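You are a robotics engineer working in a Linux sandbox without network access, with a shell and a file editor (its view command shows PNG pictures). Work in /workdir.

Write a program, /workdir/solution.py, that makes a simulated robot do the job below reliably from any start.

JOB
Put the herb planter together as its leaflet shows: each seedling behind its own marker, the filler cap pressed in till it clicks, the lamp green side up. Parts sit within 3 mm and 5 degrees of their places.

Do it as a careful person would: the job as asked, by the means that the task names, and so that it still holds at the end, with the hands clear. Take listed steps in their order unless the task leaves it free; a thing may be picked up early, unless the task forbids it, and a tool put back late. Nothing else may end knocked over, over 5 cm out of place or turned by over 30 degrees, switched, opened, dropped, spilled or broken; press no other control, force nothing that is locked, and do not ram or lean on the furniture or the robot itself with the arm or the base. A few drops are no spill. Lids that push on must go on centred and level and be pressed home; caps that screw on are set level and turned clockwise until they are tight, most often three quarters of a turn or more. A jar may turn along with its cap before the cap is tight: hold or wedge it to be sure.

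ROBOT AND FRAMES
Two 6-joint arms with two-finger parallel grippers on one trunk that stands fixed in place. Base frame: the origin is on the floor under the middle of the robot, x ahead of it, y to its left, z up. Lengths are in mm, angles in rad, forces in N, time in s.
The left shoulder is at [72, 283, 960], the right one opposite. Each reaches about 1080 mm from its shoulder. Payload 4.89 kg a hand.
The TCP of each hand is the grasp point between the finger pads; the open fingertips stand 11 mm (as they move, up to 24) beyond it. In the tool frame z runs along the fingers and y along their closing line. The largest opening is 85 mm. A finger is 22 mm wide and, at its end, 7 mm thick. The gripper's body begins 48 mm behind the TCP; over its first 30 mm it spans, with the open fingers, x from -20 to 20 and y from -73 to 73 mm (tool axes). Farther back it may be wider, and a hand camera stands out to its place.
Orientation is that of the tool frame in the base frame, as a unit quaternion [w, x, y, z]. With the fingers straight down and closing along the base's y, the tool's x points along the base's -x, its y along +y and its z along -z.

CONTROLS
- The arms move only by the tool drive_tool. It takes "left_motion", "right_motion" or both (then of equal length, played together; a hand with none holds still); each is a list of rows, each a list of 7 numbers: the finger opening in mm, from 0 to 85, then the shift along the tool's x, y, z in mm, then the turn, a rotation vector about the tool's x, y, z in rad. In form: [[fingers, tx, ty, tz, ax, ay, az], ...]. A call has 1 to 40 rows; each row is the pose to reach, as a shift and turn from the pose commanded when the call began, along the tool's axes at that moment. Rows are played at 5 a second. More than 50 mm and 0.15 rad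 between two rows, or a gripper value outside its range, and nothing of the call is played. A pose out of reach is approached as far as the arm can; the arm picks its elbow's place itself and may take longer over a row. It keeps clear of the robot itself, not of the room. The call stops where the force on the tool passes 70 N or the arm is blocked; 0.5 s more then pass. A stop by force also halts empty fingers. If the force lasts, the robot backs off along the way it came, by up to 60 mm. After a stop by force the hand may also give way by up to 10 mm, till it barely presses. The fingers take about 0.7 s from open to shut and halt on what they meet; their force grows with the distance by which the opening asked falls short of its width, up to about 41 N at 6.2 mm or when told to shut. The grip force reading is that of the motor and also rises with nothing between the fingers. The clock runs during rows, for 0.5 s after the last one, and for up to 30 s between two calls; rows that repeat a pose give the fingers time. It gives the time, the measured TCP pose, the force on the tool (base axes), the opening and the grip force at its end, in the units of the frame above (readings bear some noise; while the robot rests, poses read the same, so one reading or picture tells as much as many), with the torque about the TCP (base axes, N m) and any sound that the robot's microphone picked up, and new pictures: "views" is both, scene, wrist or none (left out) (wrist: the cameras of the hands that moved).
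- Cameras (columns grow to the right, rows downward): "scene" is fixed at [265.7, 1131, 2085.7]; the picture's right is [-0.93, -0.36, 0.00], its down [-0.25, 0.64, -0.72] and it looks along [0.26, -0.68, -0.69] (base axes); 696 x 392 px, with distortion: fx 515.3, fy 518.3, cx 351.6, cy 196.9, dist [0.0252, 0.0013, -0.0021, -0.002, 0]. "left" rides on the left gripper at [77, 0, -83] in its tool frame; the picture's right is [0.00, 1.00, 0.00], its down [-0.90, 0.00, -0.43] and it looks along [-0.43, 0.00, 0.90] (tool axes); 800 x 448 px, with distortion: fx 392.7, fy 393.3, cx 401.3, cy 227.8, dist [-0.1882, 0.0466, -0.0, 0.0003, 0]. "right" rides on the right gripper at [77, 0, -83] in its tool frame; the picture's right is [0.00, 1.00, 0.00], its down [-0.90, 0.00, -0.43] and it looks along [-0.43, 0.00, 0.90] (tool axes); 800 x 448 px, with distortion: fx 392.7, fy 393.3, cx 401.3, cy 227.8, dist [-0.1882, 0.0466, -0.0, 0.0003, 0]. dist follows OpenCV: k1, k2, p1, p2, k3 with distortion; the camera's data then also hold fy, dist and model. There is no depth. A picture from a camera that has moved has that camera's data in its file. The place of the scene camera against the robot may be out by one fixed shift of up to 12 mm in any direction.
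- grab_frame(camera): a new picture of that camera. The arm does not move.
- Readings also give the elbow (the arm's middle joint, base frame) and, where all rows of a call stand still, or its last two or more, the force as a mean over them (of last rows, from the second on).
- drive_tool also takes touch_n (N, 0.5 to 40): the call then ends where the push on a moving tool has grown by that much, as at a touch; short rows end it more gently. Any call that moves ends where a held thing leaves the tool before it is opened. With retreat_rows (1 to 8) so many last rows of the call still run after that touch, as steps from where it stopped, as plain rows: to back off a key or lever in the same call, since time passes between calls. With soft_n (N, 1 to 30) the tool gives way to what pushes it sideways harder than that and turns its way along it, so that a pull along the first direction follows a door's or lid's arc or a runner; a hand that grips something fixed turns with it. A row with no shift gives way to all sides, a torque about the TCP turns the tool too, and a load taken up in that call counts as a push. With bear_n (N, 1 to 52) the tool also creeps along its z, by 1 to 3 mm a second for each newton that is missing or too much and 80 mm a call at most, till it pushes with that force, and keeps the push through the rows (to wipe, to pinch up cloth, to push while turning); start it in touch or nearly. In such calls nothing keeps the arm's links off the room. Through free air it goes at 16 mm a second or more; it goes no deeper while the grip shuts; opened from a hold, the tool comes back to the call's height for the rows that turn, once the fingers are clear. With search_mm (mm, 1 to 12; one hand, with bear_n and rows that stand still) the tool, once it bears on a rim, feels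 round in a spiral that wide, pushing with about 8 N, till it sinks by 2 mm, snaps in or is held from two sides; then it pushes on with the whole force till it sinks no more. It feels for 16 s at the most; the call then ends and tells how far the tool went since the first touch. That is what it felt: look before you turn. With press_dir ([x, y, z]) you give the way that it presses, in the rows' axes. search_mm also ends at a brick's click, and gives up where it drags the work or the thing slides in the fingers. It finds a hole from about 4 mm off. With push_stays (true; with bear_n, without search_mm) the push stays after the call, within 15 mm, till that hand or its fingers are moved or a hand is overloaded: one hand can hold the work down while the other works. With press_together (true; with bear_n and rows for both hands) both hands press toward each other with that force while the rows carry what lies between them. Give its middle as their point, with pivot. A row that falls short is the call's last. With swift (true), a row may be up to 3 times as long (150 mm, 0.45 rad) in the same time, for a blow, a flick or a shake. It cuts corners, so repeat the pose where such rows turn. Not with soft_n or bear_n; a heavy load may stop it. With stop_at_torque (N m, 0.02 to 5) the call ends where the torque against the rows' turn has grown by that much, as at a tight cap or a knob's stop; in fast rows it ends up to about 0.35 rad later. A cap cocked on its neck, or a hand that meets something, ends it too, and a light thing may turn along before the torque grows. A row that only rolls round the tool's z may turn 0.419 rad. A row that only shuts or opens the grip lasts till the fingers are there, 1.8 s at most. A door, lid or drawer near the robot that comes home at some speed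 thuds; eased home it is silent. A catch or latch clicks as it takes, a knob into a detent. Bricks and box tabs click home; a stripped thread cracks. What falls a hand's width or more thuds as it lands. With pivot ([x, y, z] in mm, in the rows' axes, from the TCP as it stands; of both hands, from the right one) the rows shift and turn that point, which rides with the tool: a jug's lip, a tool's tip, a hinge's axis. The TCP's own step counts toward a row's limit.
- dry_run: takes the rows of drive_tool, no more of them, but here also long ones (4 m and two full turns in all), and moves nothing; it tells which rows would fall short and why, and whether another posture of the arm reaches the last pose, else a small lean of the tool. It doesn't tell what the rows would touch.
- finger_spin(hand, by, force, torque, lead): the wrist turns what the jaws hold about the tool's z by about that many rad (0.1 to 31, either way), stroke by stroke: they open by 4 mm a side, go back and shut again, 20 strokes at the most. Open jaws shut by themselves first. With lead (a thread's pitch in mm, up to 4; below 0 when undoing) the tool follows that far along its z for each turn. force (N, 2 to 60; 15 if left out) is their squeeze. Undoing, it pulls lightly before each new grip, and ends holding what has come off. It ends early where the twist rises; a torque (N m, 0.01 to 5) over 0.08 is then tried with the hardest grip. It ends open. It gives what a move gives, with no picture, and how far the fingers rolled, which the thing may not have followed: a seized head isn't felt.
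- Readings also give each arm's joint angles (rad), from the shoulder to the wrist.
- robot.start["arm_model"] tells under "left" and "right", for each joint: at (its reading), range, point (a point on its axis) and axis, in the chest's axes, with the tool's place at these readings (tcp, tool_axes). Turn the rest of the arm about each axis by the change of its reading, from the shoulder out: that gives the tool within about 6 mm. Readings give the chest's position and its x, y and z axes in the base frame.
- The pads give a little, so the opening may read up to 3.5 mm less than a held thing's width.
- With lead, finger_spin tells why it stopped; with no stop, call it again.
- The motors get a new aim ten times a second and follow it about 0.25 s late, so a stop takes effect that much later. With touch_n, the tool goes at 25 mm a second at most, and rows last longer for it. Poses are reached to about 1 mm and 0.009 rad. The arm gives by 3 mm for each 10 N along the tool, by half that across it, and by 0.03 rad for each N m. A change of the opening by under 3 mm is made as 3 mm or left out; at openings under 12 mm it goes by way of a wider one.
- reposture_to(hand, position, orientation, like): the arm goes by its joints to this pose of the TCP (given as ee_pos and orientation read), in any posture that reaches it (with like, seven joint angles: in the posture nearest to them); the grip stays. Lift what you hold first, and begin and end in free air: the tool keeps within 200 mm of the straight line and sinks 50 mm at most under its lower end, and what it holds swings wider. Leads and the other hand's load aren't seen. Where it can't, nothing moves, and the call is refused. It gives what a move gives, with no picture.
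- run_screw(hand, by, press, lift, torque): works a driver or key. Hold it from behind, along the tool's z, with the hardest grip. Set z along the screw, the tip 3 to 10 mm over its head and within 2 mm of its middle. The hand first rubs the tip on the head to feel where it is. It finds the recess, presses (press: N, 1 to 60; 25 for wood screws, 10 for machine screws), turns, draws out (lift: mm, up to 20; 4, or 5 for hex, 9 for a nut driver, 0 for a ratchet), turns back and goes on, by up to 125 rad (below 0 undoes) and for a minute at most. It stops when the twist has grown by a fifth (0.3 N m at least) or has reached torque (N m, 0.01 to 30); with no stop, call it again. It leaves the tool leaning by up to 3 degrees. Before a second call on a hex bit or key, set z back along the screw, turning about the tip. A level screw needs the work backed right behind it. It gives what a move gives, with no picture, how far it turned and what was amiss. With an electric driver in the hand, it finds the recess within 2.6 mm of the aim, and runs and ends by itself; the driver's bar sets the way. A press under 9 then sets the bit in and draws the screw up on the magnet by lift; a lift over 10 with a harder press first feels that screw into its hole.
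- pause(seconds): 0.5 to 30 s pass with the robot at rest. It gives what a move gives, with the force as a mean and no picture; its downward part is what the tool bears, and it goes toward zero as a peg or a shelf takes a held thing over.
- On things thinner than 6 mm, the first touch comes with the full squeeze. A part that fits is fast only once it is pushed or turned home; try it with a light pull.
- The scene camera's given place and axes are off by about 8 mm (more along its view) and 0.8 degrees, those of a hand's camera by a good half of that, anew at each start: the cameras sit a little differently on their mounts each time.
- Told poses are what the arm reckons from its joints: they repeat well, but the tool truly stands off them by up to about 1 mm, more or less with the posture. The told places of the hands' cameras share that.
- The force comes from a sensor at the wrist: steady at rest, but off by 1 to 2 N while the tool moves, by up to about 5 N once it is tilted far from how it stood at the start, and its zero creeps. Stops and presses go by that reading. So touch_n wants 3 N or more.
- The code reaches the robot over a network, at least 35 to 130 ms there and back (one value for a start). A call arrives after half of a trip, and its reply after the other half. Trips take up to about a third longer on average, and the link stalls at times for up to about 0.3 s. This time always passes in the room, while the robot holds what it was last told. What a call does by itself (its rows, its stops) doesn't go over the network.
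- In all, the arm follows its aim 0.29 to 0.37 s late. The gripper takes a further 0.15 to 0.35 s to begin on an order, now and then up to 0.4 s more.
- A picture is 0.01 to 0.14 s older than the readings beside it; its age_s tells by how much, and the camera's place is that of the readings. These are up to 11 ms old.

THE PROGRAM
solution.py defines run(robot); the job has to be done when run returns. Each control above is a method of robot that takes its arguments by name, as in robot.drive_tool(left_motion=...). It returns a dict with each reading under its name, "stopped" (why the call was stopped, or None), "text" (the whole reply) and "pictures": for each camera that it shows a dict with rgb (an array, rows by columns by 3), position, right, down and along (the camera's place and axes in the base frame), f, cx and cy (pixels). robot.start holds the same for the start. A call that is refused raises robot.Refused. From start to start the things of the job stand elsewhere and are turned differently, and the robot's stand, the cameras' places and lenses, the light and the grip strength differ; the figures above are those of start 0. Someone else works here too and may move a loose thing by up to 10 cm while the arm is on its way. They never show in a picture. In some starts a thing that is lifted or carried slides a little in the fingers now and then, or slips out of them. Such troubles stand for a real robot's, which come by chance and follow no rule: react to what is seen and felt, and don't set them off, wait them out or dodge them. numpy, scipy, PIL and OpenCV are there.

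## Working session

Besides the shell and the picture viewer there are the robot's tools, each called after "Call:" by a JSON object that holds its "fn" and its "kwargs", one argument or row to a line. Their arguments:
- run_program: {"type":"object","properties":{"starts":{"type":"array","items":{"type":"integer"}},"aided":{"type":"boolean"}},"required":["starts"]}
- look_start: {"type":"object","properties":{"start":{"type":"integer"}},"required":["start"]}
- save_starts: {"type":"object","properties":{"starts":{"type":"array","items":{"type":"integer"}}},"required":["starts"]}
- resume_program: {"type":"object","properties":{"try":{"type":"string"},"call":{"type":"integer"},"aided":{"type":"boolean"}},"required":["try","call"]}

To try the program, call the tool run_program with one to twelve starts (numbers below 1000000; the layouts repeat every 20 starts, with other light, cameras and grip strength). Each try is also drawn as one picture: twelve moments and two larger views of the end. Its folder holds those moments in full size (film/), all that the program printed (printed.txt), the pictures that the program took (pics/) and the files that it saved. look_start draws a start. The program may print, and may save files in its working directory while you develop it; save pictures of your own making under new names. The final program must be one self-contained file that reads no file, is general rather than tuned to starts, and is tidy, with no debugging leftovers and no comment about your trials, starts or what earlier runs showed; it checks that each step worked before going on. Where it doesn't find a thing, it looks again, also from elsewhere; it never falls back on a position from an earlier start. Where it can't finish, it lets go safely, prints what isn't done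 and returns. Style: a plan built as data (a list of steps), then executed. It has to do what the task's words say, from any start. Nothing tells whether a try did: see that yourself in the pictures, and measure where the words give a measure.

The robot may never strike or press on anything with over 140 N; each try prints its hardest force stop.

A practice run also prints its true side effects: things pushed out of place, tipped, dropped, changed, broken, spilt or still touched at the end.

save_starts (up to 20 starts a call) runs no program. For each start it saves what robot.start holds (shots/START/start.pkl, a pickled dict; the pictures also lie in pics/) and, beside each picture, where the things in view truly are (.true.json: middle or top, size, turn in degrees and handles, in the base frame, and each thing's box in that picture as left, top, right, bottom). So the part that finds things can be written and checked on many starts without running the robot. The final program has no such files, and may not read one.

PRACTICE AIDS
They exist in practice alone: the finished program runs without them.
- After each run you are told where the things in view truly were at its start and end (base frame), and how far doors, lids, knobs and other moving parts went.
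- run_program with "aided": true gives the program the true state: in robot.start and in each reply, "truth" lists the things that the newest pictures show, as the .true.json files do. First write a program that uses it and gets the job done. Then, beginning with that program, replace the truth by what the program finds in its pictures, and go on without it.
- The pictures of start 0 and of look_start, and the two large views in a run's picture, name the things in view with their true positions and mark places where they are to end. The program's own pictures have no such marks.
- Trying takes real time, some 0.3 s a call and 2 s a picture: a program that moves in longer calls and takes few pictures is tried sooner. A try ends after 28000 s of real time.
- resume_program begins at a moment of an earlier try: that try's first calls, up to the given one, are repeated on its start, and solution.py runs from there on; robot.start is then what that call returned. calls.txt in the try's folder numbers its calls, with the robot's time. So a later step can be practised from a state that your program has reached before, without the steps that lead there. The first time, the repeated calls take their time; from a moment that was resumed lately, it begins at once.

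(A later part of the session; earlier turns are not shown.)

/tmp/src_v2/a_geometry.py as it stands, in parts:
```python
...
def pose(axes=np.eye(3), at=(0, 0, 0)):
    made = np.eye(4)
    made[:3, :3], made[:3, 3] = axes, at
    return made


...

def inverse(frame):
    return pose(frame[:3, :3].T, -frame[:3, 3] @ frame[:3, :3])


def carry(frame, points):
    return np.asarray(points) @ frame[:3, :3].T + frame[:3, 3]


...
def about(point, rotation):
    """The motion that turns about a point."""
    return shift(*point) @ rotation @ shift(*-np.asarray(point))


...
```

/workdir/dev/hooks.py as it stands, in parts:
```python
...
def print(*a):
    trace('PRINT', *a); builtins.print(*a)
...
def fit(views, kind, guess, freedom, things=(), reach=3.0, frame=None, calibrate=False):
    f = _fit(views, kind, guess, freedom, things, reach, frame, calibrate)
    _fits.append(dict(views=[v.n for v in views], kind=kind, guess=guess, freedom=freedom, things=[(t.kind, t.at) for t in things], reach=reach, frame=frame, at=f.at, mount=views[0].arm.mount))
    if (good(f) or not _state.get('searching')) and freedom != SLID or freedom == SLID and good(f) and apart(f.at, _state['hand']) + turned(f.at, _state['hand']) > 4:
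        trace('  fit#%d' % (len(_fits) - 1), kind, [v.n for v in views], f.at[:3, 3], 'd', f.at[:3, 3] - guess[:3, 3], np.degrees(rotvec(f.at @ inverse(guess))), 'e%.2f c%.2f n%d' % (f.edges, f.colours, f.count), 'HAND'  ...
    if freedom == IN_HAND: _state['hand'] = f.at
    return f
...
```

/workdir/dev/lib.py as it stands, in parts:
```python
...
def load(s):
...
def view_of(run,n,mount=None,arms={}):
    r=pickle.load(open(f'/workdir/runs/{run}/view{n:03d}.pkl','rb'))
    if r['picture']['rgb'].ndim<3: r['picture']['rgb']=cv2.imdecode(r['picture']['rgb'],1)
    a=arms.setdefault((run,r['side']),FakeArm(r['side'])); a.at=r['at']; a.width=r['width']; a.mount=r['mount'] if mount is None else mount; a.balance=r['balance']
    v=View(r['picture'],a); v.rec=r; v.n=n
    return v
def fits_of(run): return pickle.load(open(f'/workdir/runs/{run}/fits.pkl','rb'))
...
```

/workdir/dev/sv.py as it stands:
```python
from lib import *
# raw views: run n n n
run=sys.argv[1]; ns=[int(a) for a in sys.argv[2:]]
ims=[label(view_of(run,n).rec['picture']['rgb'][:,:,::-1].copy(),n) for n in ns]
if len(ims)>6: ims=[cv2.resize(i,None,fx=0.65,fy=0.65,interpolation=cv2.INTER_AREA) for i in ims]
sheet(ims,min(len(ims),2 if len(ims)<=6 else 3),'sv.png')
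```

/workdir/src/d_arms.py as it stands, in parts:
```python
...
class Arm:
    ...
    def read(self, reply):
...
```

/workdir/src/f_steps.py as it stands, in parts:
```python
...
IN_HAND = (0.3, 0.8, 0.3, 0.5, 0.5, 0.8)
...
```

View /workdir/v/sv.png

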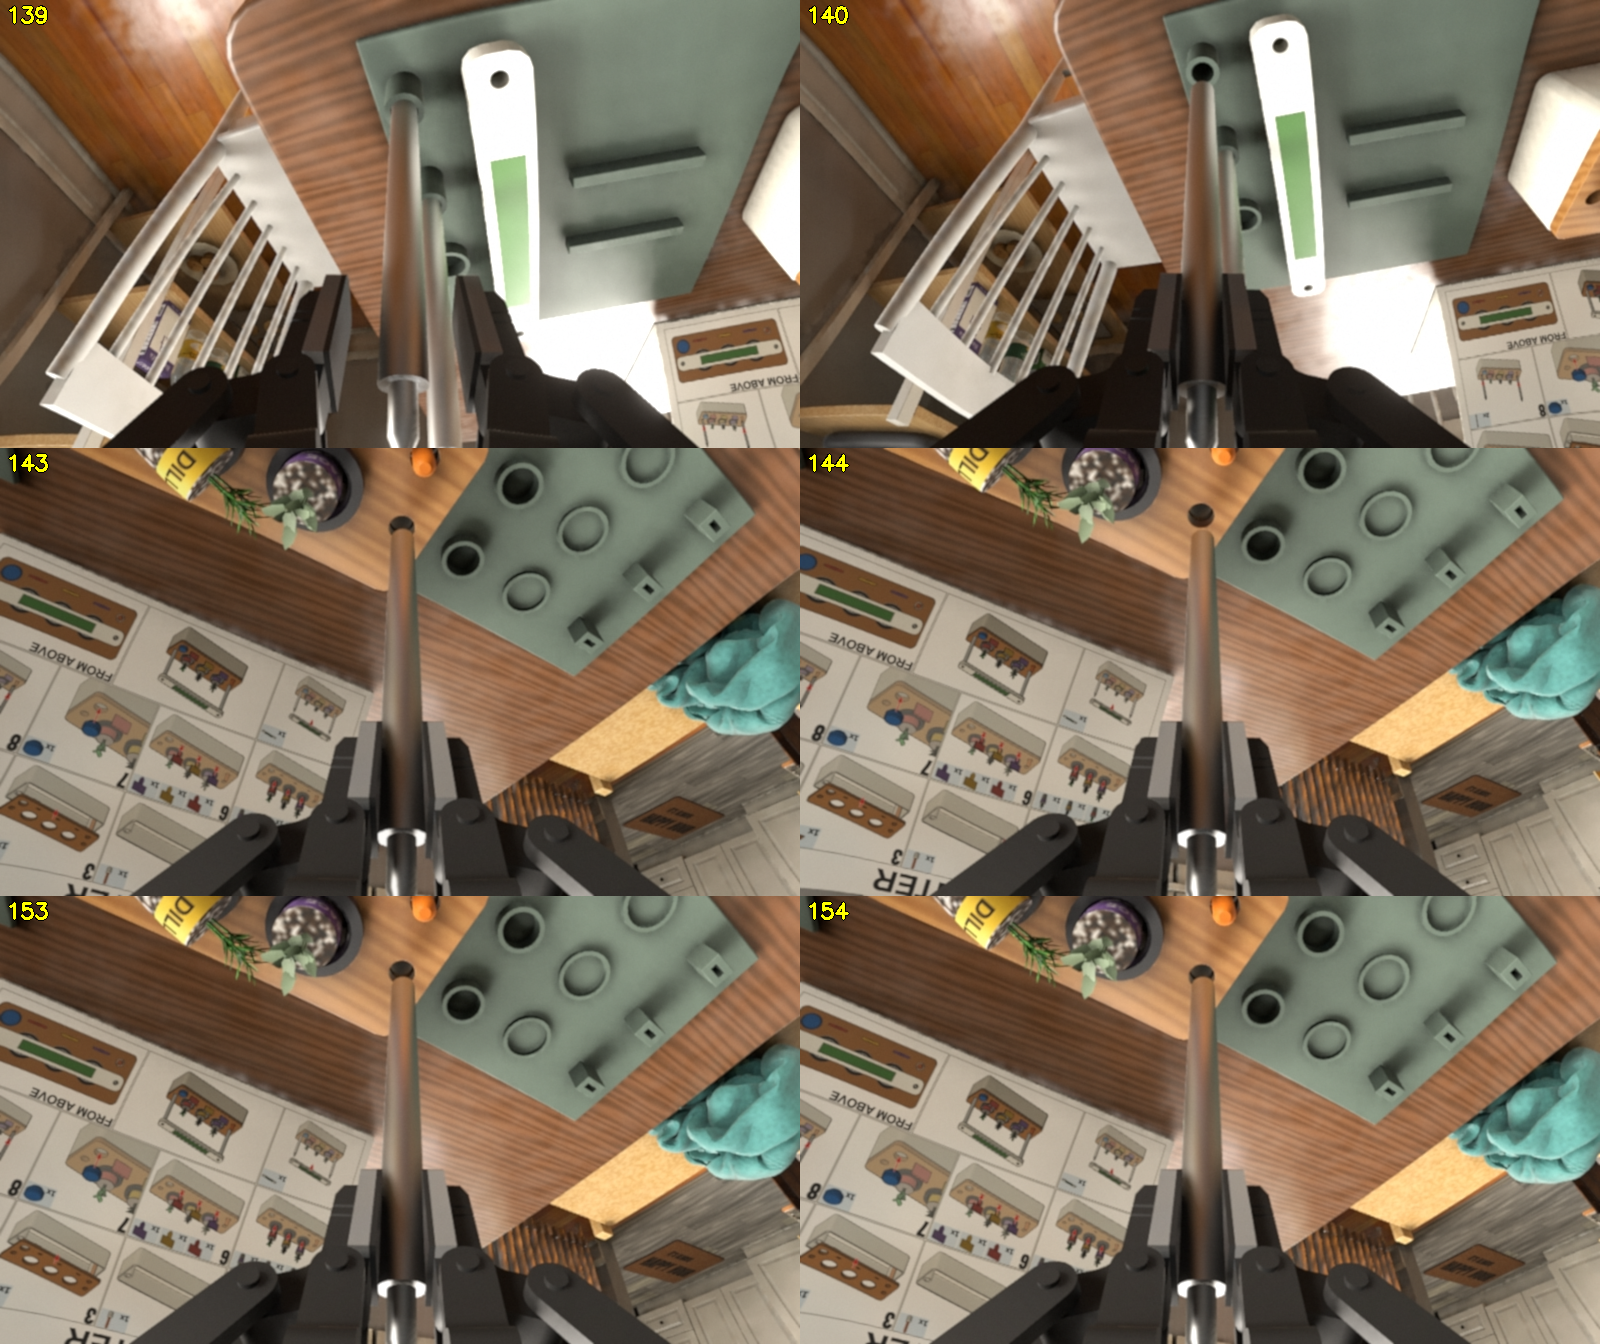

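View /workdir/v/sf.png

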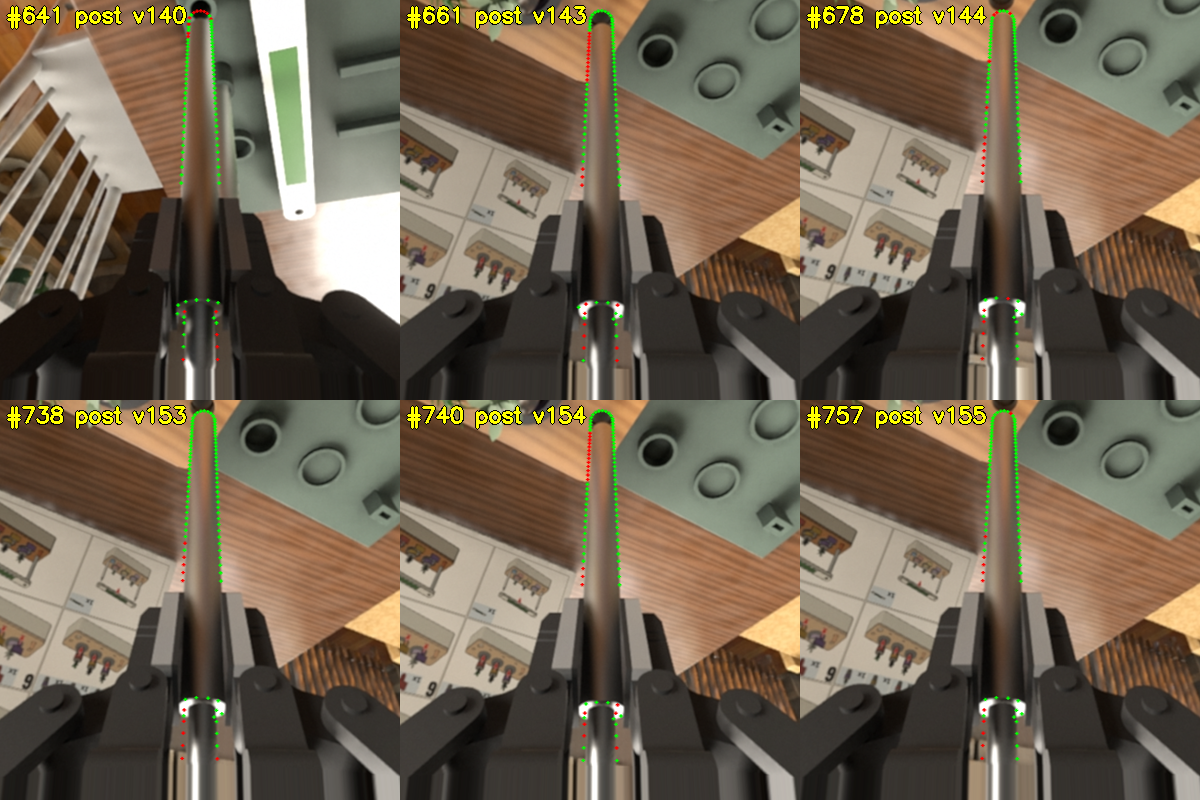

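```bash
cd /workdir/runs; for d in 021_start*; do echo "== $d"; grep -E "STATE|PRINT|'stopped'" $d/trace.txt | grep -v "TOUCH" | grep -v "stopped in row 4 .*held thing left" | awk '{ $1=""; print }' | sed -e 's/the commanded pose is now the measured one//' | cut -c1-170 | awk '/STATE/{s=$0; next} {if (s!="") print s; s=""; print}' | head -14; done
```

```text
== 021_start100
 321 STATE 91 net cup for the sage
 340 PRINT net cup for the sage: the cup is not where it was
 424 STATE 104 net cup for the sage
 450 PRINT net cup for the sage: the cup is not where it was
 532 STATE 117 net cup for the sage
 558 PRINT net cup for the sage: the cup is not where it was
 631 STATE 130 net cup for the sage
 664 PRINT net cup for the sage: the cup is not where it was
 737 STATE 143 net cup for the sage
 897 PRINT net cup for the sage: the cup has slid in the fingers
 962 STATE 206 dill seedling
 998 PRINT dill seedling: the dill seedling did not go in
 998 STATE 222 dill seedling
 1017 PRINT dill seedling: the dill seedling did not go in
== 021_start101
 268 STATE 69 net cup for the dill
 293 call 76 left {} [802.3, 49.6, 917.8] F [-0.2, -0.4, 0.3] w 48.5 48.4 0.0 {'stopped': 'stopped in row 32 (left hand): the held thing left the tool; '}
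 293 PRINT net cup for the dill: the left arm was stopped in row 32 (left hand): the held thing left the tool; 
 293 PRINT net cup for the dill: the cup has left the left hand
 314 STATE 82 net cup for the sage
 350 PRINT net cup for the sage: the cup is not where it was
 434 STATE 95 net cup for the sage
 450 PRINT net cup for the sage: the cup is not where it was
 523 STATE 107 net cup for the sage
 538 PRINT net cup for the sage: the cup is not where it was
 611 STATE 119 net cup for the sage
 627 PRINT net cup for the sage: the cup is not where it was
 702 STATE 131 net cup for the sage
 724 PRINT net cup for the sage: the cup is not where it was
== 021_start102
 306 STATE 85 net cup for the sage
 318 PRINT net cup for the sage: the cup is not where it was
 393 STATE 97 net cup for the sage
 409 PRINT net cup for the sage: the cup is not where it was
 534 STATE 127 sage seedling
 558 PRINT sage seedling: the sage seedling has slid in the fingers
 558 STATE 137 sage seedling
 577 PRINT sage seedling: the sage seedling did not go in
 604 STATE 160 dill seedling
 632 PRINT dill seedling: the dill seedling has slid in the fingers
 632 STATE 170 dill seedling
 656 PRINT dill seedling: the dill seedling did not go in
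 656 STATE 181 dill seedling
 689 PRINT dill seedling: the dill seedling did not go in
== 021_start103
 315 STATE 87 net cup for the sage
 329 PRINT net cup for the sage: the cup is not where it was
 404 STATE 99 net cup for the sage
 446 PRINT net cup for the sage: the cup is not where it was
 613 STATE 126 net cup for the sage
 627 PRINT net cup for the sage: the cup is not where it was
 693 STATE 147 sage seedling
 717 PRINT sage seedling: the sage seedling has slid in the fingers
 717 STATE 156 sage seedling
 735 PRINT sage seedling: the sage seedling did not go in
 735 PRINT sage seedling: the sage seedling has left the left hand
 858 STATE 193 sage seedling
 906 PRINT sage seedling: the deck is not where it was
 932 STATE 207 sage seedling
== 021_start104
 314 STATE 88 net cup for the sage
 357 PRINT net cup for the sage: the cup is not where it was
 509 STATE 118 sage seedling
 559 PRINT sage seedling: the sage seedling does not seem to sit right
 577 STATE 140 dill seedling
 604 PRINT dill seedling: the dill seedling has slid in the fingers
 604 STATE 148 dill seedling
 630 PRINT dill seedling: the dill seedling did not go in
 630 PRINT dill seedling: the dill seedling has left the left hand
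 660 STATE 165 dill seedling
 660 PRINT dill seedling: there is no way to grip the dill seedling
 690 STATE 168 dill seedling
 690 PRINT dill seedling: there is no way to grip the dill seedling
 718 STATE 171 dill seedling
== 021_start105
== 021_start109
 0 STATE 0 find the parts
 82 PRINT find the parts: the pictures of the trough disagree
 417 STATE 110 net cup for the sage
 460 PRINT net cup for the sage: the cup is not where it was
 539 STATE 123 net cup for the sage
 559 PRINT net cup for the sage: the cup is not where it was
 641 STATE 136 net cup for the sage
 641 PRINT net cup for the sage: there is no way to grip the cup
 743 STATE 147 net cup for the sage
 768 PRINT net cup for the sage: the cup is not where it was
 840 STATE 160 net cup for the sage
 880 PRINT net cup for the sage: the cup is not where it was
 963 STATE 173 net cup for the sage
 963 PRINT net cup for the sage: there is no way to grip the cup
== 021_start111
 263 STATE 68 net cup for the dill
 286 call 75 left {} [802.0, 0.6, 969.5] F [0.1, -1.3, 0.3] w 48.5 47.1 0.0 {'stopped': 'stopped in row 20 (left hand): the held thing left the tool; ', 'heard': 'thud'}
 286 PRINT net cup for the dill: the left arm was stopped in row 20 (left hand): the held thing left the tool; 
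 286 PRINT net cup for the dill: the cup has left the left hand
 363 STATE 98 sage seedling
 402 call 112 left {'touch_n': 5} [803.8, 73.1, 911.5] F [1.4, -1.1, 3.2] w 30.0 30.3 2.8 {'stopped': 'stopped in row 6 (left hand): the held thing left the tool; '}
 403 PRINT sage seedling: the sage seedling did not go in
 403 PRINT sage seedling: the sage seedling has left the left hand
 564 STATE 141 sage seedling
 618 PRINT sage seedling: the sage seedling has left the left hand
 646 STATE 153 sage seedling
 713 PRINT sage seedling: the deck is not where it was
 740 STATE 169 sage seedling
 771 PRINT sage seedling: the sage seedling did not go in
== 021_start112
== 021_start113
== 021_start116
 289 STATE 89 net cup for the sage
 301 PRINT net cup for the sage: the cup is not where it was
 376 STATE 101 net cup for the sage
 402 PRINT net cup for the sage: the cup is not where it was
 479 STATE 113 net cup for the sage
 497 PRINT net cup for the sage: the cup is not where it was
 570 STATE 125 net cup for the sage
 598 PRINT net cup for the sage: the cup is not where it was
 680 STATE 138 net cup for the sage
 724 PRINT net cup for the sage: the cup is not where it was
 751 STATE 144 net cup for the sage
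 793 PRINT net cup for the sage: the cup is not where it was
 866 STATE 156 net cup for the sage
 893 PRINT net cup for the sage: the cup is not where it was
== 021_start119
 193 STATE 54 net cup for the mint
 202 PRINT net cup for the mint: the cup is not where it was
 275 STATE 65 net cup for the mint
 303 PRINT net cup for the mint: the cup has slid in the fingers
 427 STATE 116 sage seedling
 453 PRINT sage seedling: the sage seedling has slid in the fingers
 453 STATE 124 sage seedling
 476 PRINT sage seedling: the sage seedling did not go in
 476 STATE 134 sage seedling
 494 PRINT sage seedling: the sage seedling did not go in
 494 STATE 144 sage seedling
 517 PRINT sage seedling: the sage seedling does not seem to sit right
 543 STATE 159 sage seedling
 618 PRINT sage seedling: the sage seedling did not go in
```

```bash
cd /workdir/runs; awk '/STATE 69 /{f=1} f{print; n++} n>42{exit}' 021_start101/trace.txt | grep -v SLID | cut -c1-220; echo; awk '/STATE 68 /{f=1} f{print; n++} n>60{exit}' 021_start111/trace.txt | grep -v SLID | cut -c1-220; grep -h "w 48.5" 021_start*/trace.txt | grep "{} " | grep -v stopped | awk '{print $(NF-1), $NF}' | sort | uniq -c | sort -rn | head -20 | tr '\n' ';'
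```

```text
  81.3  268 STATE 69 net cup for the dill
  83.2  268 FETCH cup [750.17 329.76 813.09] left cost 7.0 ((0, 0, -4), 0, 53, 4) tilt 0 slack 224 roll 41
  83.3  274 view 30 left [750.4 330.3 896.5] call 70
  83.4  274   fit#125 cup [30] [750.76 330.1  812.93] d [ 0.59  0.34 -0.16] [-0.09  0.27  0.  ] e0.72 c0.98 n62 
  83.4  280   call 72 left {'touch_n': 5} [751.0, 330.2, 825.5] F [-0.5, -0.4, 0.9] w 68.0 68.4 0.1 
  83.4  281   call 73 left {} [751.0, 330.2, 825.5] F [-0.4, -0.2, 0.7] w 68.0 68.4 0.0 
  83.4  281 view 31 left [751.  330.2 825.5] call 73
  83.5  281   fit#126 cup [30, 31] [750.7  330.14 813.22] d [-0.06  0.04  0.29] [ 0.23  0.18 -0.  ] e0.63 c0.99 n136 
  83.5  283   call 74 left {} [751.0, 330.2, 825.7] F [-0.5, -0.4, 1.4] w 48.5 52.0 7.6 
  83.5  285 view 32 left [751.1 330.1 885.5] call 75
  83.6  285   fit#127 cup [32] [751.32 330.25 872.54] d [ 0.39  0.34 -0.69] [ 0.22 -0.21  0.  ] e0.62 c0.98 n66 HAND
  84.1  293   call 76 left {} [802.3, 49.6, 917.8] F [-0.2, -0.4, 0.3] w 48.5 48.4 0.0 {'stopped': 'stopped in row 32 (left hand): the held thing left the tool; the commanded pose is now the measured one'}
  84.1  293 PRINT net cup for the dill: the left arm was stopped in row 32 (left hand): the held thing left the tool; the commanded pose is now the measured one
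  84.2  293 view 33 left [802.3  49.6 917.8] call 77
  84.2  293   fit#143 cup [33] [801.49  49.76 904.83] d [-0.64 -0.   -0.69] [ 0.46  0.58 -0.  ] e0.35 c0.38 n65 HAND
  84.4  293 PRINT net cup for the dill: the cup has left the left hand
  84.4  296   call 78 left {} [802.3, 49.6, 917.8] F [0.1, -0.2, 0.4] w 68.0 68.4 0.2 
  84.5  297 view 34 left [802.4  49.5 987.8] call 79
  84.5  297 HUNT cup [802.47  49.39 904.84]
  84.5  302 view 35 left [ 799.9  144.9 1002.8] call 80
  84.6  308 view 36 left [ 784.4   55.1 1004.2] call 81
  84.7  314 view 37 left [ 743.2  -26.  1002. ] call 82
  84.9  314   fit#159 deck [35, 36, 37] [790.92  49.65 834.86] d [-0.11  0.14 -0.21] [-0.04  0.08  0.05] e0.86 c0.91 n483 
  85.0  314   fit#160 cup [35, 36, 37] [803.13  48.68 902.45] d [ 0.66 -0.71 -2.39] [-0.18  0.35 -0.  ] e0.24 c0.26 n248 
  85.0  314 LOSE cup [802.47  49.39 904.84]
  85.1  314   fit#161 mint seedling [36, 37] [825.2  254.45 824.65] d [-0.04 -0.2  -0.31] [ 0.15 -0.04 -0.  ] e0.69 c0.91 n123 
  85.8  314   fit#165 float [35, 36, 37] [758.54 170.28 862.57] d [-0.09  0.69  1.83] [ 0.3  -0.11  0.  ] e0.87 c0.87 n51 
  85.8  314   fit#166 cup [35, 36, 37] [802.63 -21.98 845.07] d [-0.45  0.34  0.13] [ 0.14  0.62 -0.  ] e0.87 c0.77 n200 
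  88.6  314   searched cup 2 0
  96.9  314   fit#177 cup [35, 36, 37] [802.51 -22.02 845.  ] d [-0.99  4.1   6.87] [-0.39  0.32  0.  ] e0.86 c0.77 n201 
  97.0  314   fit#178 cup [35, 36, 37] [802.56  49.09 845.01] d [ 3.56 -1.28 -4.12] [-0.24  0.65  0.  ] e0.85 c0.87 n199 
  97.1  314   fit#179 cup [35, 36, 37] [802.19 -22.08 835.29] d [-1.31 -0.45 -2.84] [-0.44  2.3  -0.  ] e0.57 c0.59 n182 
  97.6  314   searched cup 3 3
  97.6  314 HUNTED cup [802.56  49.09 845.01] [0.01 0.   1.  ] []
  97.6  314 STATE 82 net cup for the dill
  97.6  314 STATE 82 net cup for the sage
  98.7  314 FETCH cup [ 931.5  -628.26  775.93] right cost 30.6 ((0, 0, -4), 0, 53, 4) tilt 45 slack 28 roll 69
  99.0  350 view 38 right [ 939.2 -578.2  842.3] call 84
  99.0  350   fit#185 cup [38] [ 929.18 -628.41  775.85] d [-2.32 -0.15 -0.07] [-0.11 -0.15  1.37] e0.21 c0.21 n91 
  99.0  350 PRINT net cup for the sage: the cup is not where it was
  99.0  350 HUNT cup [ 931.5  -628.26  775.93]
  99.4  367 view 39 right [ 923.  -527.9 1005.2] call 86

  76.7  263 STATE 68 net cup for the dill
  78.4  263 FETCH cup [750.01 280.59 813.56] left cost 7.2 ((0, 0, -4), 0, 53, 4) tilt 0 slack 216 roll -44
  78.5  269 view 30 left [750.3 280.5 896. ] call 69
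  78.5  269   fit#123 cup [30] [750.78 279.88 813.72] d [ 0.77 -0.71  0.16] [0.27 0.18 0.  ] e0.74 c0.98 n61 
  78.5  275   call 71 left {'touch_n': 5} [751.5, 280.0, 826.7] F [-0.2, -0.5, 0.7] w 68.0 68.7 0.1 
  78.6  276   call 72 left {} [751.5, 280.0, 826.9] F [0.0, -0.7, 0.9] w 68.0 68.7 0.0 
  78.6  276 view 31 left [751.5 280.  826.9] call 72
  78.7  276   fit#124 cup [30, 31] [750.92 279.86 813.82] d [ 0.14 -0.02  0.1 ] [-0.27 -0.1   0.  ] e0.76 c0.99 n131 
  78.7  279   call 73 left {} [751.6, 279.8, 827.3] F [-0.1, -0.7, 3.2] w 48.5 51.3 14.2 
  78.7  281 view 32 left [751.1 280.  886.8] call 74
  78.7  281   fit#125 cup [32] [751.04 280.28 873.25] d [ 0.2   0.08 -0.48] [-0.18 -0.15  0.  ] e0.56 c0.98 n64 HAND
  79.3  286   call 75 left {} [802.0, 0.6, 969.5] F [0.1, -1.3, 0.3] w 48.5 47.1 0.0 {'stopped': 'stopped in row 20 (left hand): the held thing left the tool; the commanded pose is now the measured one', 'heard': 'thud'}
  79.3  286 PRINT net cup for the dill: the left arm was stopped in row 20 (left hand): the held thing left the tool; the commanded pose is now the measured one
  79.3  286 view 33 left [802.    0.6 969.5] call 76
  79.4  286   fit#141 cup [33] [801.86   0.99 956.09] d [ 0.13  0.2  -0.33] [ 0.08  0.   -0.  ] e0.27 c0.36 n67 HAND
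  79.6  286 PRINT net cup for the dill: the cup has left the left hand
  79.6  289   call 77 left {} [801.9, 0.7, 969.6] F [0.7, -0.7, 0.1] w 68.0 68.4 0.1 
  79.6  291 view 34 left [ 802.3    0.2 1039.9] call 78
  79.6  291 HUNT cup [801.95   0.85 955.95]
  79.7  296 view 35 left [ 805.1   96.6 1002.2] call 79
  79.8  302 view 36 left [ 770.2   15.9 1004.8] call 80
  79.9  308 view 37 left [ 738.3  -70.6 1002.6] call 81
  80.0  308   fit#157 deck [35, 36, 37] [790.03   1.04 835.58] d [ 0.05 -0.03 -0.73] [-0.01 -0.04  0.01] e0.84 c0.91 n504 
  80.1  308   fit#158 cup [35, 36, 37] [963.09  15.16 805.08] d [ 0.92  0.16 -0.72] [0.04 0.05 0.  ] e0.74 c0.99 n276 
  80.2  308   fit#159 cup [35, 36, 37] [802.23   1.13 956.53] d [0.28 0.27 0.58] [-2.16  1.49 -0.  ] e0.17 c0.27 n270 
  80.2  308 LOSE cup [801.95   0.85 955.95]
  80.2  308   fit#160 mint seedling [36, 37] [825.21 205.83 825.04] d [-0.16  0.49 -0.25] [-0.05 -0.5   0.  ] e0.65 c0.84 n122 
  80.5  308   fit#161 cup [35, 36, 37] [963.18  15.14 804.83] d [ 1.29 -1.61 -0.49] [ 0.14 -0.23  0.  ] e0.73 c0.98 n273 
  80.9  308   fit#166 float [35, 36, 37] [758.74 119.95 864.02] d [ 0.57 -1.11  2.33] [ 0.59 -0.01  0.  ] e0.90 c0.97 n56 
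  81.0  308   fit#167 cup [35, 36, 37] [801.83 -70.86 845.31] d [-0.11  0.12 -0.21] [0.36 0.48 0.  ] e0.89 c0.89 n204 
  81.2  308   fit#168 cup [35, 36, 37] [963.18  15.14 804.83] d [ 1.29 -1.61 -0.49] [ 0.14 -0.23  0.  ] e0.73 c0.98 n273 
  83.1  308   fit#173 cup [35, 36, 37] [963.15  15.13 804.91] d [ 2.75 -0.12 -0.41] [ 0.23 -0.36  0.  ] e0.74 c0.96 n274 
  83.6  308   searched cup 2 1
  91.2  308   fit#181 cup [35, 36, 37] [801.19  -0.16 845.52] d [-1.7   2.59  7.2 ] [0.03 0.18 0.  ] e0.87 c0.89 n199 
  91.3  308   fit#182 cup [35, 36, 37] [963.15  15.13 804.91] d [ 2.75 -0.12 -0.41] [ 0.23 -0.36  0.  ] e0.74 c0.96 n274 
  91.7  308   searched cup 3 2
  91.7  308 HUNTED cup [801.19  -0.16 845.52] [ 0. -0.  1.] []
  91.7  308 STATE 81 net cup for the dill
  91.7  308 STATE 81 net cup for the sage
  92.6  308 FETCH cup [963.09  15.16 805.08] left cost 16.1 ((0, 0, -4), 0, 53, 4) tilt 20 slack 19 roll -14
  92.7  328 view 38 left [936.9  29.6 882. ] call 82
  92.7  328   fit#189 cup [38] [963.62  14.6  805.2 ] d [ 0.53 -0.56  0.12] [-0.47  0.26 -0.  ] e0.68 c0.98 n90 
  92.7  333   call 84 left {'touch_n': 5} [959.0, 17.0, 816.3] F [0.7, -0.4, -0.3] w 68.0 68.4 0.1 
  92.7  334   call 85 left {} [959.0, 17.0, 816.6] F [0.7, -0.3, -0.2] w 68.0 68.4 0.0 
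  92.8  334 view 39 left [959.   17.  816.6] call 85
  92.8  334   fit#190 cup [38, 39] [963.71  14.58 805.54] d [ 0.09 -0.01  0.35] [-0.11 -0.36  0.  ] e0.72 c0.99 n184 
  92.8  336   call 86 left {} [958.7, 17.3, 817.3] F [0.6, -0.2, 0.0] w 48.5 51.3 14.4 
  92.9  338 view 40 left [958.8  17.2 876.8] call 87
  92.9  338   fit#191 cup [40] [963.65  14.58 865.45] d [ 0.26 -0.03 -0.28] [-0.23 -0.13 -0.  ] e0.52 c0.93 n77 HAND
  93.6  343 view 41 left [798.3  77.4 917.2] call 88
  93.6  343   fit#207 cup [41] [802.27  73.6  905.44] d [ 0.32 -0.18 -0.64] [-0.14 -0.08  0.  ] e0.52 c0.93 n77 HAND
  94.0  343   fit#223 deck [41] [789.9    1.21 835.95] d [-0.13  0.16  0.37] [-0.02  0.01  0.02] e0.93 c0.55 n117 
  94.0  348   call 90 left {'touch_n': 5} [798.9, 76.1, 905.8] F [0.9, -0.4, -0.2] w 48.5 51.3 14.2 
  94.0  355   call 94 left {'touch_n': 5} [798.2, 76.4, 896.1] F [0.7, -0.5, -0.7] w 48.5 51.3 14.3 
      3 52.0 7.6;      2 52.1 12.0;      2 51.3 14.4;      1 52.1 9.1;      1 52.1 11.1;      1 52.0 8.7;      1 52.0 11.6;      1 52.0 10.9;      1 51.9 12.0;      1 51.7 9.6;      1 51.7 9.0;      1 51.6 13.3;      1 51.5 13.8;      1 51.5 11.9;      1 51.4 12.1;      1 51.4 12.0;      1 51.4 11.9;      1 51.4 11.0;      1 51.3 14.2;      1 51.2 12.9;
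```

```bash
cd /workdir && cp -r src /tmp/src_v3 && python - <<'E'
import re
p='src/a_geometry.py'; s=open(p).read()
s=s.replace('''def inverse(frame):
    return pose(frame[:3, :3].T, -frame[:3, 3] @ frame[:3, :3])
''','''def inverse(frame):
    return np.linalg.inv(frame)
''')
open(p,'w').write(s)
E
cat > dev/t10.py <<'E'
from lib import *
import re
for kindw in ('cup','seedling'):
  rows=[]
  for run in ('021_start100','021_start102','021_start103','021_start104','021_start111','021_start119'):
    F=fits_of(run); prev=None
    for k,f in enumerate(F):
        if tuple(f['freedom'])==IN_HAND and f['kind'].endswith(kindw):
            v=view_of(run,f['views'][0],f['mount'])
            if v.rec['load'] is None: continue
            # only first look after fetch
            if prev==(f['kind'],f['views'][0]-1) or prev==(f['kind'],f['views'][0]): prev=(f['kind'],f['views'][0]); continue
            prev=(f['kind'],f['views'][0])
            g=inverse(v.tool)@f['guess']; out=[]
            nominal=56 if kindw=='cup' else 35
            for sx,dw in ((1,None),(1,-1),(1,0),(1,1),(1,2),(1.03,0),(1.03,1),(1.06,0)):
                sy=1 if dw is None else (v.opening+dw)/nominal
                c=carry(g,(0,0,-6)); S=about(c*[1,0,1],np.diag([sx,sy,1,1.]))
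                r=fit([v],f['kind'],v.tool@S@g,IN_HAND,frame=f['frame'])
                out.append(r.edges)
            print(run[-3:],k,f['kind'],v.opening,np.array(out)); rows.append(out)
  print(np.mean(rows,0))
E
cd dev; python t10.py
```

```text
100 95 cup 51.4 [0.65 0.46 0.67 0.72 0.69 0.55 0.67 0.53]
100 148 cup 51.4 [0.6  0.55 0.59 0.74 0.75 0.57 0.69 0.52]
100 339 cup 51.4 [0.53 0.5  0.71 0.65 0.86 0.6  0.77 0.57]
100 363 cup 51.4 [0.73 0.62 0.67 0.74 0.82 0.55 0.66 0.36]
102 98 cup 52.1 [0.64 0.64 0.74 0.76 0.75 0.64 0.78 0.56]
102 151 cup 52.1 [0.67 0.62 0.72 0.77 0.77 0.68 0.81 0.63]
102 258 cup 51.4 [0.66 0.55 0.59 0.74 0.75 0.58 0.69 0.57]
103 87 cup 51.2 [0.6  0.53 0.57 0.59 0.68 0.55 0.59 0.55]
103 140 cup 51.2 [0.62 0.52 0.64 0.7  0.7  0.6  0.66 0.57]
103 300 cup 51.5 [0.58 0.54 0.79 0.73 0.78 0.74 0.72 0.64]
104 89 cup 51.7 [0.67 0.56 0.68 0.74 0.64 0.63 0.72 0.58]
104 125 cup 51.7 [0.68 0.56 0.7  0.76 0.74 0.66 0.77 0.6 ]
104 213 cup 52.1 [0.71 0.7  0.83 0.85 0.87 0.74 0.74 0.66]
111 89 cup 51.3 [0.58 0.53 0.68 0.68 0.66 0.58 0.65 0.47]
111 125 cup 51.3 [0.56 0.56 0.69 0.71 0.67 0.61 0.7  0.55]
111 191 cup 51.3 [0.52 0.55 0.7  0.72 0.69 0.59 0.62 0.6 ]
119 142 cup 52.0 [0.55 0.58 0.69 0.72 0.71 0.57 0.66 0.5 ]
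119 210 cup 52.0 [0.58 0.59 0.71 0.69 0.62 0.59 0.64 0.53]
119 246 cup 51.5 [0.55 0.52 0.77 0.76 0.7  0.59 0.68 0.5 ]
[0.61 0.56 0.69 0.73 0.73 0.61 0.69 0.55]
100 418 sage seedling 31.1 [0.63 0.75 0.73 0.67 0.62 0.82 0.71 0.71]
100 454 dill seedling 30.8 [0.55 0.83 0.81 0.8  0.65 0.82 0.73 0.81]
100 526 mint seedling 31.1 [0.39 0.73 0.88 0.6  0.51 0.84 0.57 0.78]
102 311 sage seedling 30.8 [0.37 0.83 0.84 0.79 0.49 0.83 0.66 0.72]
102 446 dill seedling 30.8 [0.58 0.84 0.88 0.73 0.68 0.92 0.71 0.8 ]
102 569 mint seedling 30.1 [0.35 0.86 0.84 0.76 0.62 0.87 0.72 0.77]
103 336 sage seedling 30.0 [0.36 0.81 0.74 0.67 0.56 0.8  0.72 0.71]
103 423 sage seedling 30.7 [0.4  0.51 0.53 0.41 0.41 0.5  0.51 0.48]
103 478 sage seedling 30.7 [0.58 0.58 0.54 0.47 0.56 0.5  0.45 0.45]
103 517 sage seedling 30.7 [0.57 0.57 0.57 0.53 0.5  0.5  0.51 0.48]
103 556 sage seedling 30.7 [0.54 0.6  0.55 0.44 0.48 0.46 0.44 0.41]
103 584 sage seedling 30.0 [0.55 0.58 0.51 0.53 0.53 0.53 0.53 0.57]
103 622 sage seedling 29.7 [0.56 0.58 0.77 0.7  0.53 0.72 0.57 0.71]
104 249 sage seedling 30.4 [0.58 0.75 0.75 0.77 0.51 0.75 0.67 0.79]
104 293 dill seedling 30.9 [0.64 0.83 0.87 0.69 0.62 0.83 0.62 0.76]
111 227 sage seedling 30.3 [0.37 0.69 0.78 0.79 0.62 0.75 0.77 0.64]
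111 320 sage seedling 28.8 [0.38 0.4  0.43 0.32 0.39 0.32 0.36 0.25]
111 345 sage seedling 30.9 [0.3  0.64 0.66 0.61 0.45 0.63 0.59 0.7 ]
111 370 sage seedling 30.9 [0.78 0.57 0.57 0.69 0.76 0.59 0.73 0.69]
111 400 sage seedling 30.0 [0.47 0.66 0.69 0.73 0.7  0.74 0.73 0.71]
111 436 sage seedling 30.3 [0.52 0.69 0.63 0.56 0.61 0.55 0.65 0.4 ]
119 282 sage seedling 31.2 [0.48 0.8  0.74 0.57 0.6  0.75 0.5  0.73]
119 398 sage seedling 30.7 [0.59 0.61 0.75 0.7  0.65 0.78 0.69 0.7 ]
119 448 sage seedling 30.7 [0.39 0.66 0.65 0.84 0.42 0.59 0.59 0.68]
[0.5  0.68 0.7  0.64 0.56 0.68 0.61 0.64]
```

```bash
cd /workdir/runs; for d in 021_start10[0-49] 021_start11[169]; do echo "== $d"; awk '/STATE.*float into/{exit} {print}' $d/trace.txt | grep -E " cup |searched|CAL" | cut -c1-150 | awk '{k=$5" "$6" "$7" "$8; print}' | grep -vE "\[ ?(67[45]|7[45][09]|82[45])\.[0-9]* " | cut -c8-; done; cat 021_start101/printed.txt | head -5; ls 021_start101 | grep -v -E "view|state"
```

```text
== 021_start100
  38 CAL right [ 789.86 -256.3   779.61] mount [0.18 1.62 1.32] [ 0.2  -0.05 -0.21]
  78 CAL left [789.22  -0.86 823.75] mount [-1.9   2.52 -0.24] [-0.1  -0.08 -0.3 ]
  78   fit#57 cup [6, 7, 8, 10, 11] [673.54 279.22 813.35] d [-0.46  0.22  1.17] [0.41 0.15 0.  ] e0.74 c0.95 n419 
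  78   fit#58 cup [6, 7, 8, 10, 11] [748.58 279.32 812.96] d [-0.42  0.32  0.78] [0.17 0.3  0.  ] e0.73 c0.79 n416 
  78   fit#72 cup [0, 4] [ 806.73 -696.88  784.5 ] d [-0.22  4.18 -2.21] [-3.83  3.43  1.22] e0.67 c0.81 n91 
  78   fit#75 cup [0, 4] [ 997.03 -677.78  775.62] d [ 1.32  1.82 -3.09] [-3.97  7.75 -1.88] e0.63 c0.93 n49 
  78   fit#76 cup [0, 4] [ 896.42 -695.56  778.36] d [ 0.53  1.24 -0.36] [-3.64  3.5  -5.24] e0.57 c0.64 n104 
  78   searched cup 2 3
== 021_start101
  36 CAL right [ 790.61 -206.4   780.29] mount [ 1.27 -3.27 -0.46] [0.44 0.28 0.46]
  82 CAL left [790.43  49.76 824.97] mount [ 1.41  3.66 -8.06] [0.32 0.06 0.1 ]
  82   fit#69 cup [0] [ 845.51 -696.98  789.22] d [-1.94  4.07  1.56] [-3.67  1.93  5.35] e0.60 c0.95 n84 
  82   fit#70 cup [0, 4] [ 931.5  -628.26  775.93] d [-0.4   1.03 -3.74] [-5.2   2.02  3.68] e0.64 c0.72 n96 
  82   fit#75 cup [0] [ 981.02 -653.18  779.07] d [-0.37  3.12 -0.6 ] [-5.28  1.95  4.12] e0.69 c0.93 n32 
  82   searched cup 2 3
== 021_start102
  35 CAL right [ 790.57 -204.73  779.01] mount [ 6.68 -3.03 -4.7 ] [-0.17  0.29  0.05]
  78 CAL left [790.01  50.59 824.61] mount [3.   1.46 0.98] [ 0.01 -0.06  0.4 ]
  78   fit#37 cup [0] [ 913.18 -689.18  811.9 ] d [-0.82  0.82 -0.42] [-0.02  0.04  0.  ] e0.61 c0.59 n45 
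  78   fit#56 cup [6, 7, 8, 10] [918.81 310.36 804.56] d [-1.19 -1.64  0.25] [-0.07 -0.09  0.  ] e0.74 c0.69 n372 
  78   fit#57 cup [6, 7, 8, 10, 11] [748.74 330.66 813.24] d [-0.26  0.66  0.93] [ 0.01 -0.02  0.  ] e0.71 c0.89 n407 
  78   fit#58 cup [6, 7, 8, 10, 11] [673.7  330.44 813.61] d [-0.3   0.44  1.3 ] [0.46 0.04 0.  ] e0.66 c0.94 n421 
== 021_start103
  36 CAL right [ 790.82 -154.78  780.7 ] mount [-0.9   2.79 -2.96] [ 0.02  0.14 -0.04]
  82 CAL left [790.47 100.35 824.99] mount [ 1.33  3.11 -6.69] [0.2  0.5  0.45]
  82   fit#36 cup [0] [ 914.38 -649.09  805.06] d [ 0.38  1.91 -0.28] [0.   0.02 0.  ] e0.58 c0.70 n22 
== 021_start104
  37 CAL right [ 803.32 -305.03  780.19] mount [4.63 0.78 9.94] [-0.57  0.33 -0.44]
  76 CAL left [789.91 -50.61 824.42] mount [-3.28 -1.03  4.2 ] [0.8  0.24 0.28]
  76   fit#68 cup [0, 4] [ 977.55 -736.57  781.7 ] d [-3.85  2.14  2.36] [-1.23 -1.32 -2.29] e0.61 c0.85 n26 
  76   searched cup 2 1
== 021_start109
  36 CAL right [ 790.49 -154.34  780.68] mount [ 0.49  4.23 -0.91] [0.07 0.41 0.09]
 126 CAL right [ 790.45 -154.24  780.94] mount [ 0.4   4.06 -1.05] [0.03 0.44 0.15]
 169 CAL left [790.82  99.92 824.64] mount [-3.48  2.48 -1.19] [ 0.1  -0.09 -0.03]
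 169   fit#92 cup [12] [1016.45 -631.99  778.8 ] d [-0.95  1.81 -0.96] [-5.94  2.57  3.24] e0.56 c0.96 n37 
 169   searched cup 2 1
== 021_start111
  38 CAL right [ 790.29 -254.52  780.22] mount [ 2.06 -1.59  8.03] [-0.    0.33  0.07]
  77 CAL left [790.65   0.34 825.42] mount [2.56 2.06 1.7 ] [-0.08  0.11 -0.59]
  77   fit#36 cup [1, 2, 3, 4] [962.17  15.   805.8 ] d [ 0.17 -0.    0.48] [ 0.25 -0.37  0.  ] e0.78 c0.99 n236 
  77   fit#58 cup [7, 8, 9, 10, 11] [963.24  15.17 804.61] d [ 1.24  0.17 -0.71] [ 0.01 -0.31  0.  ] e0.75 c0.99 n288 
== 021_start116
  37 CAL right [ 789.7  -203.45  780.35] mount [1.87 2.52 4.39] [-0.49  0.62 -0.13]
  78 CAL left [790.19  50.1  825.1 ] mount [ 0.98 -0.4  -6.08] [-0.21  0.24 -0.33]
  78   fit#37 cup [0] [ 912.21 -684.88  804.84] d [-1.79 -0.88 -0.39] [-0.03  0.06  0.  ] e0.58 c0.74 n37 
== 021_start119
  36 CAL right [ 789.77 -204.32  780.17] mount [ 6.93  3.05 -3.98] [ 0.12  0.26 -0.39]
  78 CAL left [789.89  50.55 825.23] mount [-0.96 -4.07 -2.89] [ 0.06 -0.1  -0.34]
  78   fit#33 cup [0] [ 895.95 -674.58  805.01] d [-0.05  0.42 -0.19] [-0.01 -0.04  0.  ] e0.57 c0.93 n32 
  78   fit#57 cup [6, 7, 8, 10] [811.84 338.9  813.44] d [-0.16 -0.1   0.24] [-0.11 -0.08  0.  ] e0.73 c0.91 n365 
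  78   fit#58 cup [6, 7, 8, 10, 11] [737.29 334.05 813.57] d [0.29 1.05 0.37] [-0.16 -0.13  0.  ] e0.67 c0.92 n399 
  78   fit#59 cup [6, 7, 8, 10, 11] [662.48 329.01 813.74] d [ 0.48 -0.99  0.54] [0.11 0.09 0.  ] e0.64 c0.94 n435 
net cup for the dill: the left arm was stopped in row 32 (left hand): the held thing left the tool; the commanded pose is now the measured one
net cup for the dill: the cup has left the left hand
net cup for the sage: the cup is not where it was
net cup for the sage: the cup is not where it was
net cup for the sage: the cup is not where it was
calls.txt
film
film.png
fits.pkl
pics
printed.txt
solution.py
trace.txt
```

```bash
cd /workdir/dev; python sv.py 021_start101 0 4 6 7 8 10; python sf.py 021_start101 69 70 75; cat ../shots/1/pics/000_scene.true.json | python -c "
import json,sys
d=json.load(sys.stdin)
print(type(d), (d if isinstance(d,list) else d.get('things',d))[:1])
for t in (d if isinstance(d,list) else d['things']): print(t['name'],t.get('centre'),t.get('size'),t.get('yaw'))"
```

```text
<class 'dict'> [{'name': 'planter trough', 'centre': [790.0, 50.0, 787.0], 'size': [300.0, 120.0, 75.0], 'yaw': -90.0, 'tilt': 0, 'foot_top_z': [750.0, 825.0], 'box': [292, 164, 381, 269]}]
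planter trough [790.0, 50.0, 787.0] [300.0, 120.0, 75.0] -90.0
water-level float [820.0, -370.0, 811.0] [26.0, 26.0, 106.0] -90.0
planter deck [790.0, -205.0, 772.0] [300.0, 120.0, 16.0] 0.0
net cup [675.0, 330.0, 785.0] [56.0, 56.0, 55.0] -90.0
sage seedling [675.0, 255.0, 814.0] [35.0, 35.0, 111.0] -90.0
sage marker [675.0, 410.0, 785.0] [38.0, 4.0, 50.0] -90.0
net cup [750.0, 330.0, 785.0] [56.0, 56.0, 55.0] -90.0
dill seedling [750.0, 255.0, 812.0] [35.0, 35.0, 108.0] -90.0
dill marker [750.0, 410.0, 785.0] [38.0, 4.0, 50.0] -90.0
net cup [1014.0, 385.0, 777.0] [56.0, 56.0, 55.0] -29.0
mint seedling [825.0, 255.0, 810.0] [35.0, 35.0, 104.0] -90.0
mint marker [825.0, 410.0, 785.0] [38.0, 4.0, 50.0] -90.0
lamp post [665.0, -370.0, 857.0] [14.0, 14.0, 199.0] -90.0
lamp post [735.0, -370.0, 857.0] [14.0, 14.0, 199.0] -90.0
grow lamp [790.0, -317.0, 778.0] [292.0, 36.0, 16.0] 0.0
filler cap [905.0, -367.0, 767.0] [36.0, 36.0, 19.0] 0.0
```

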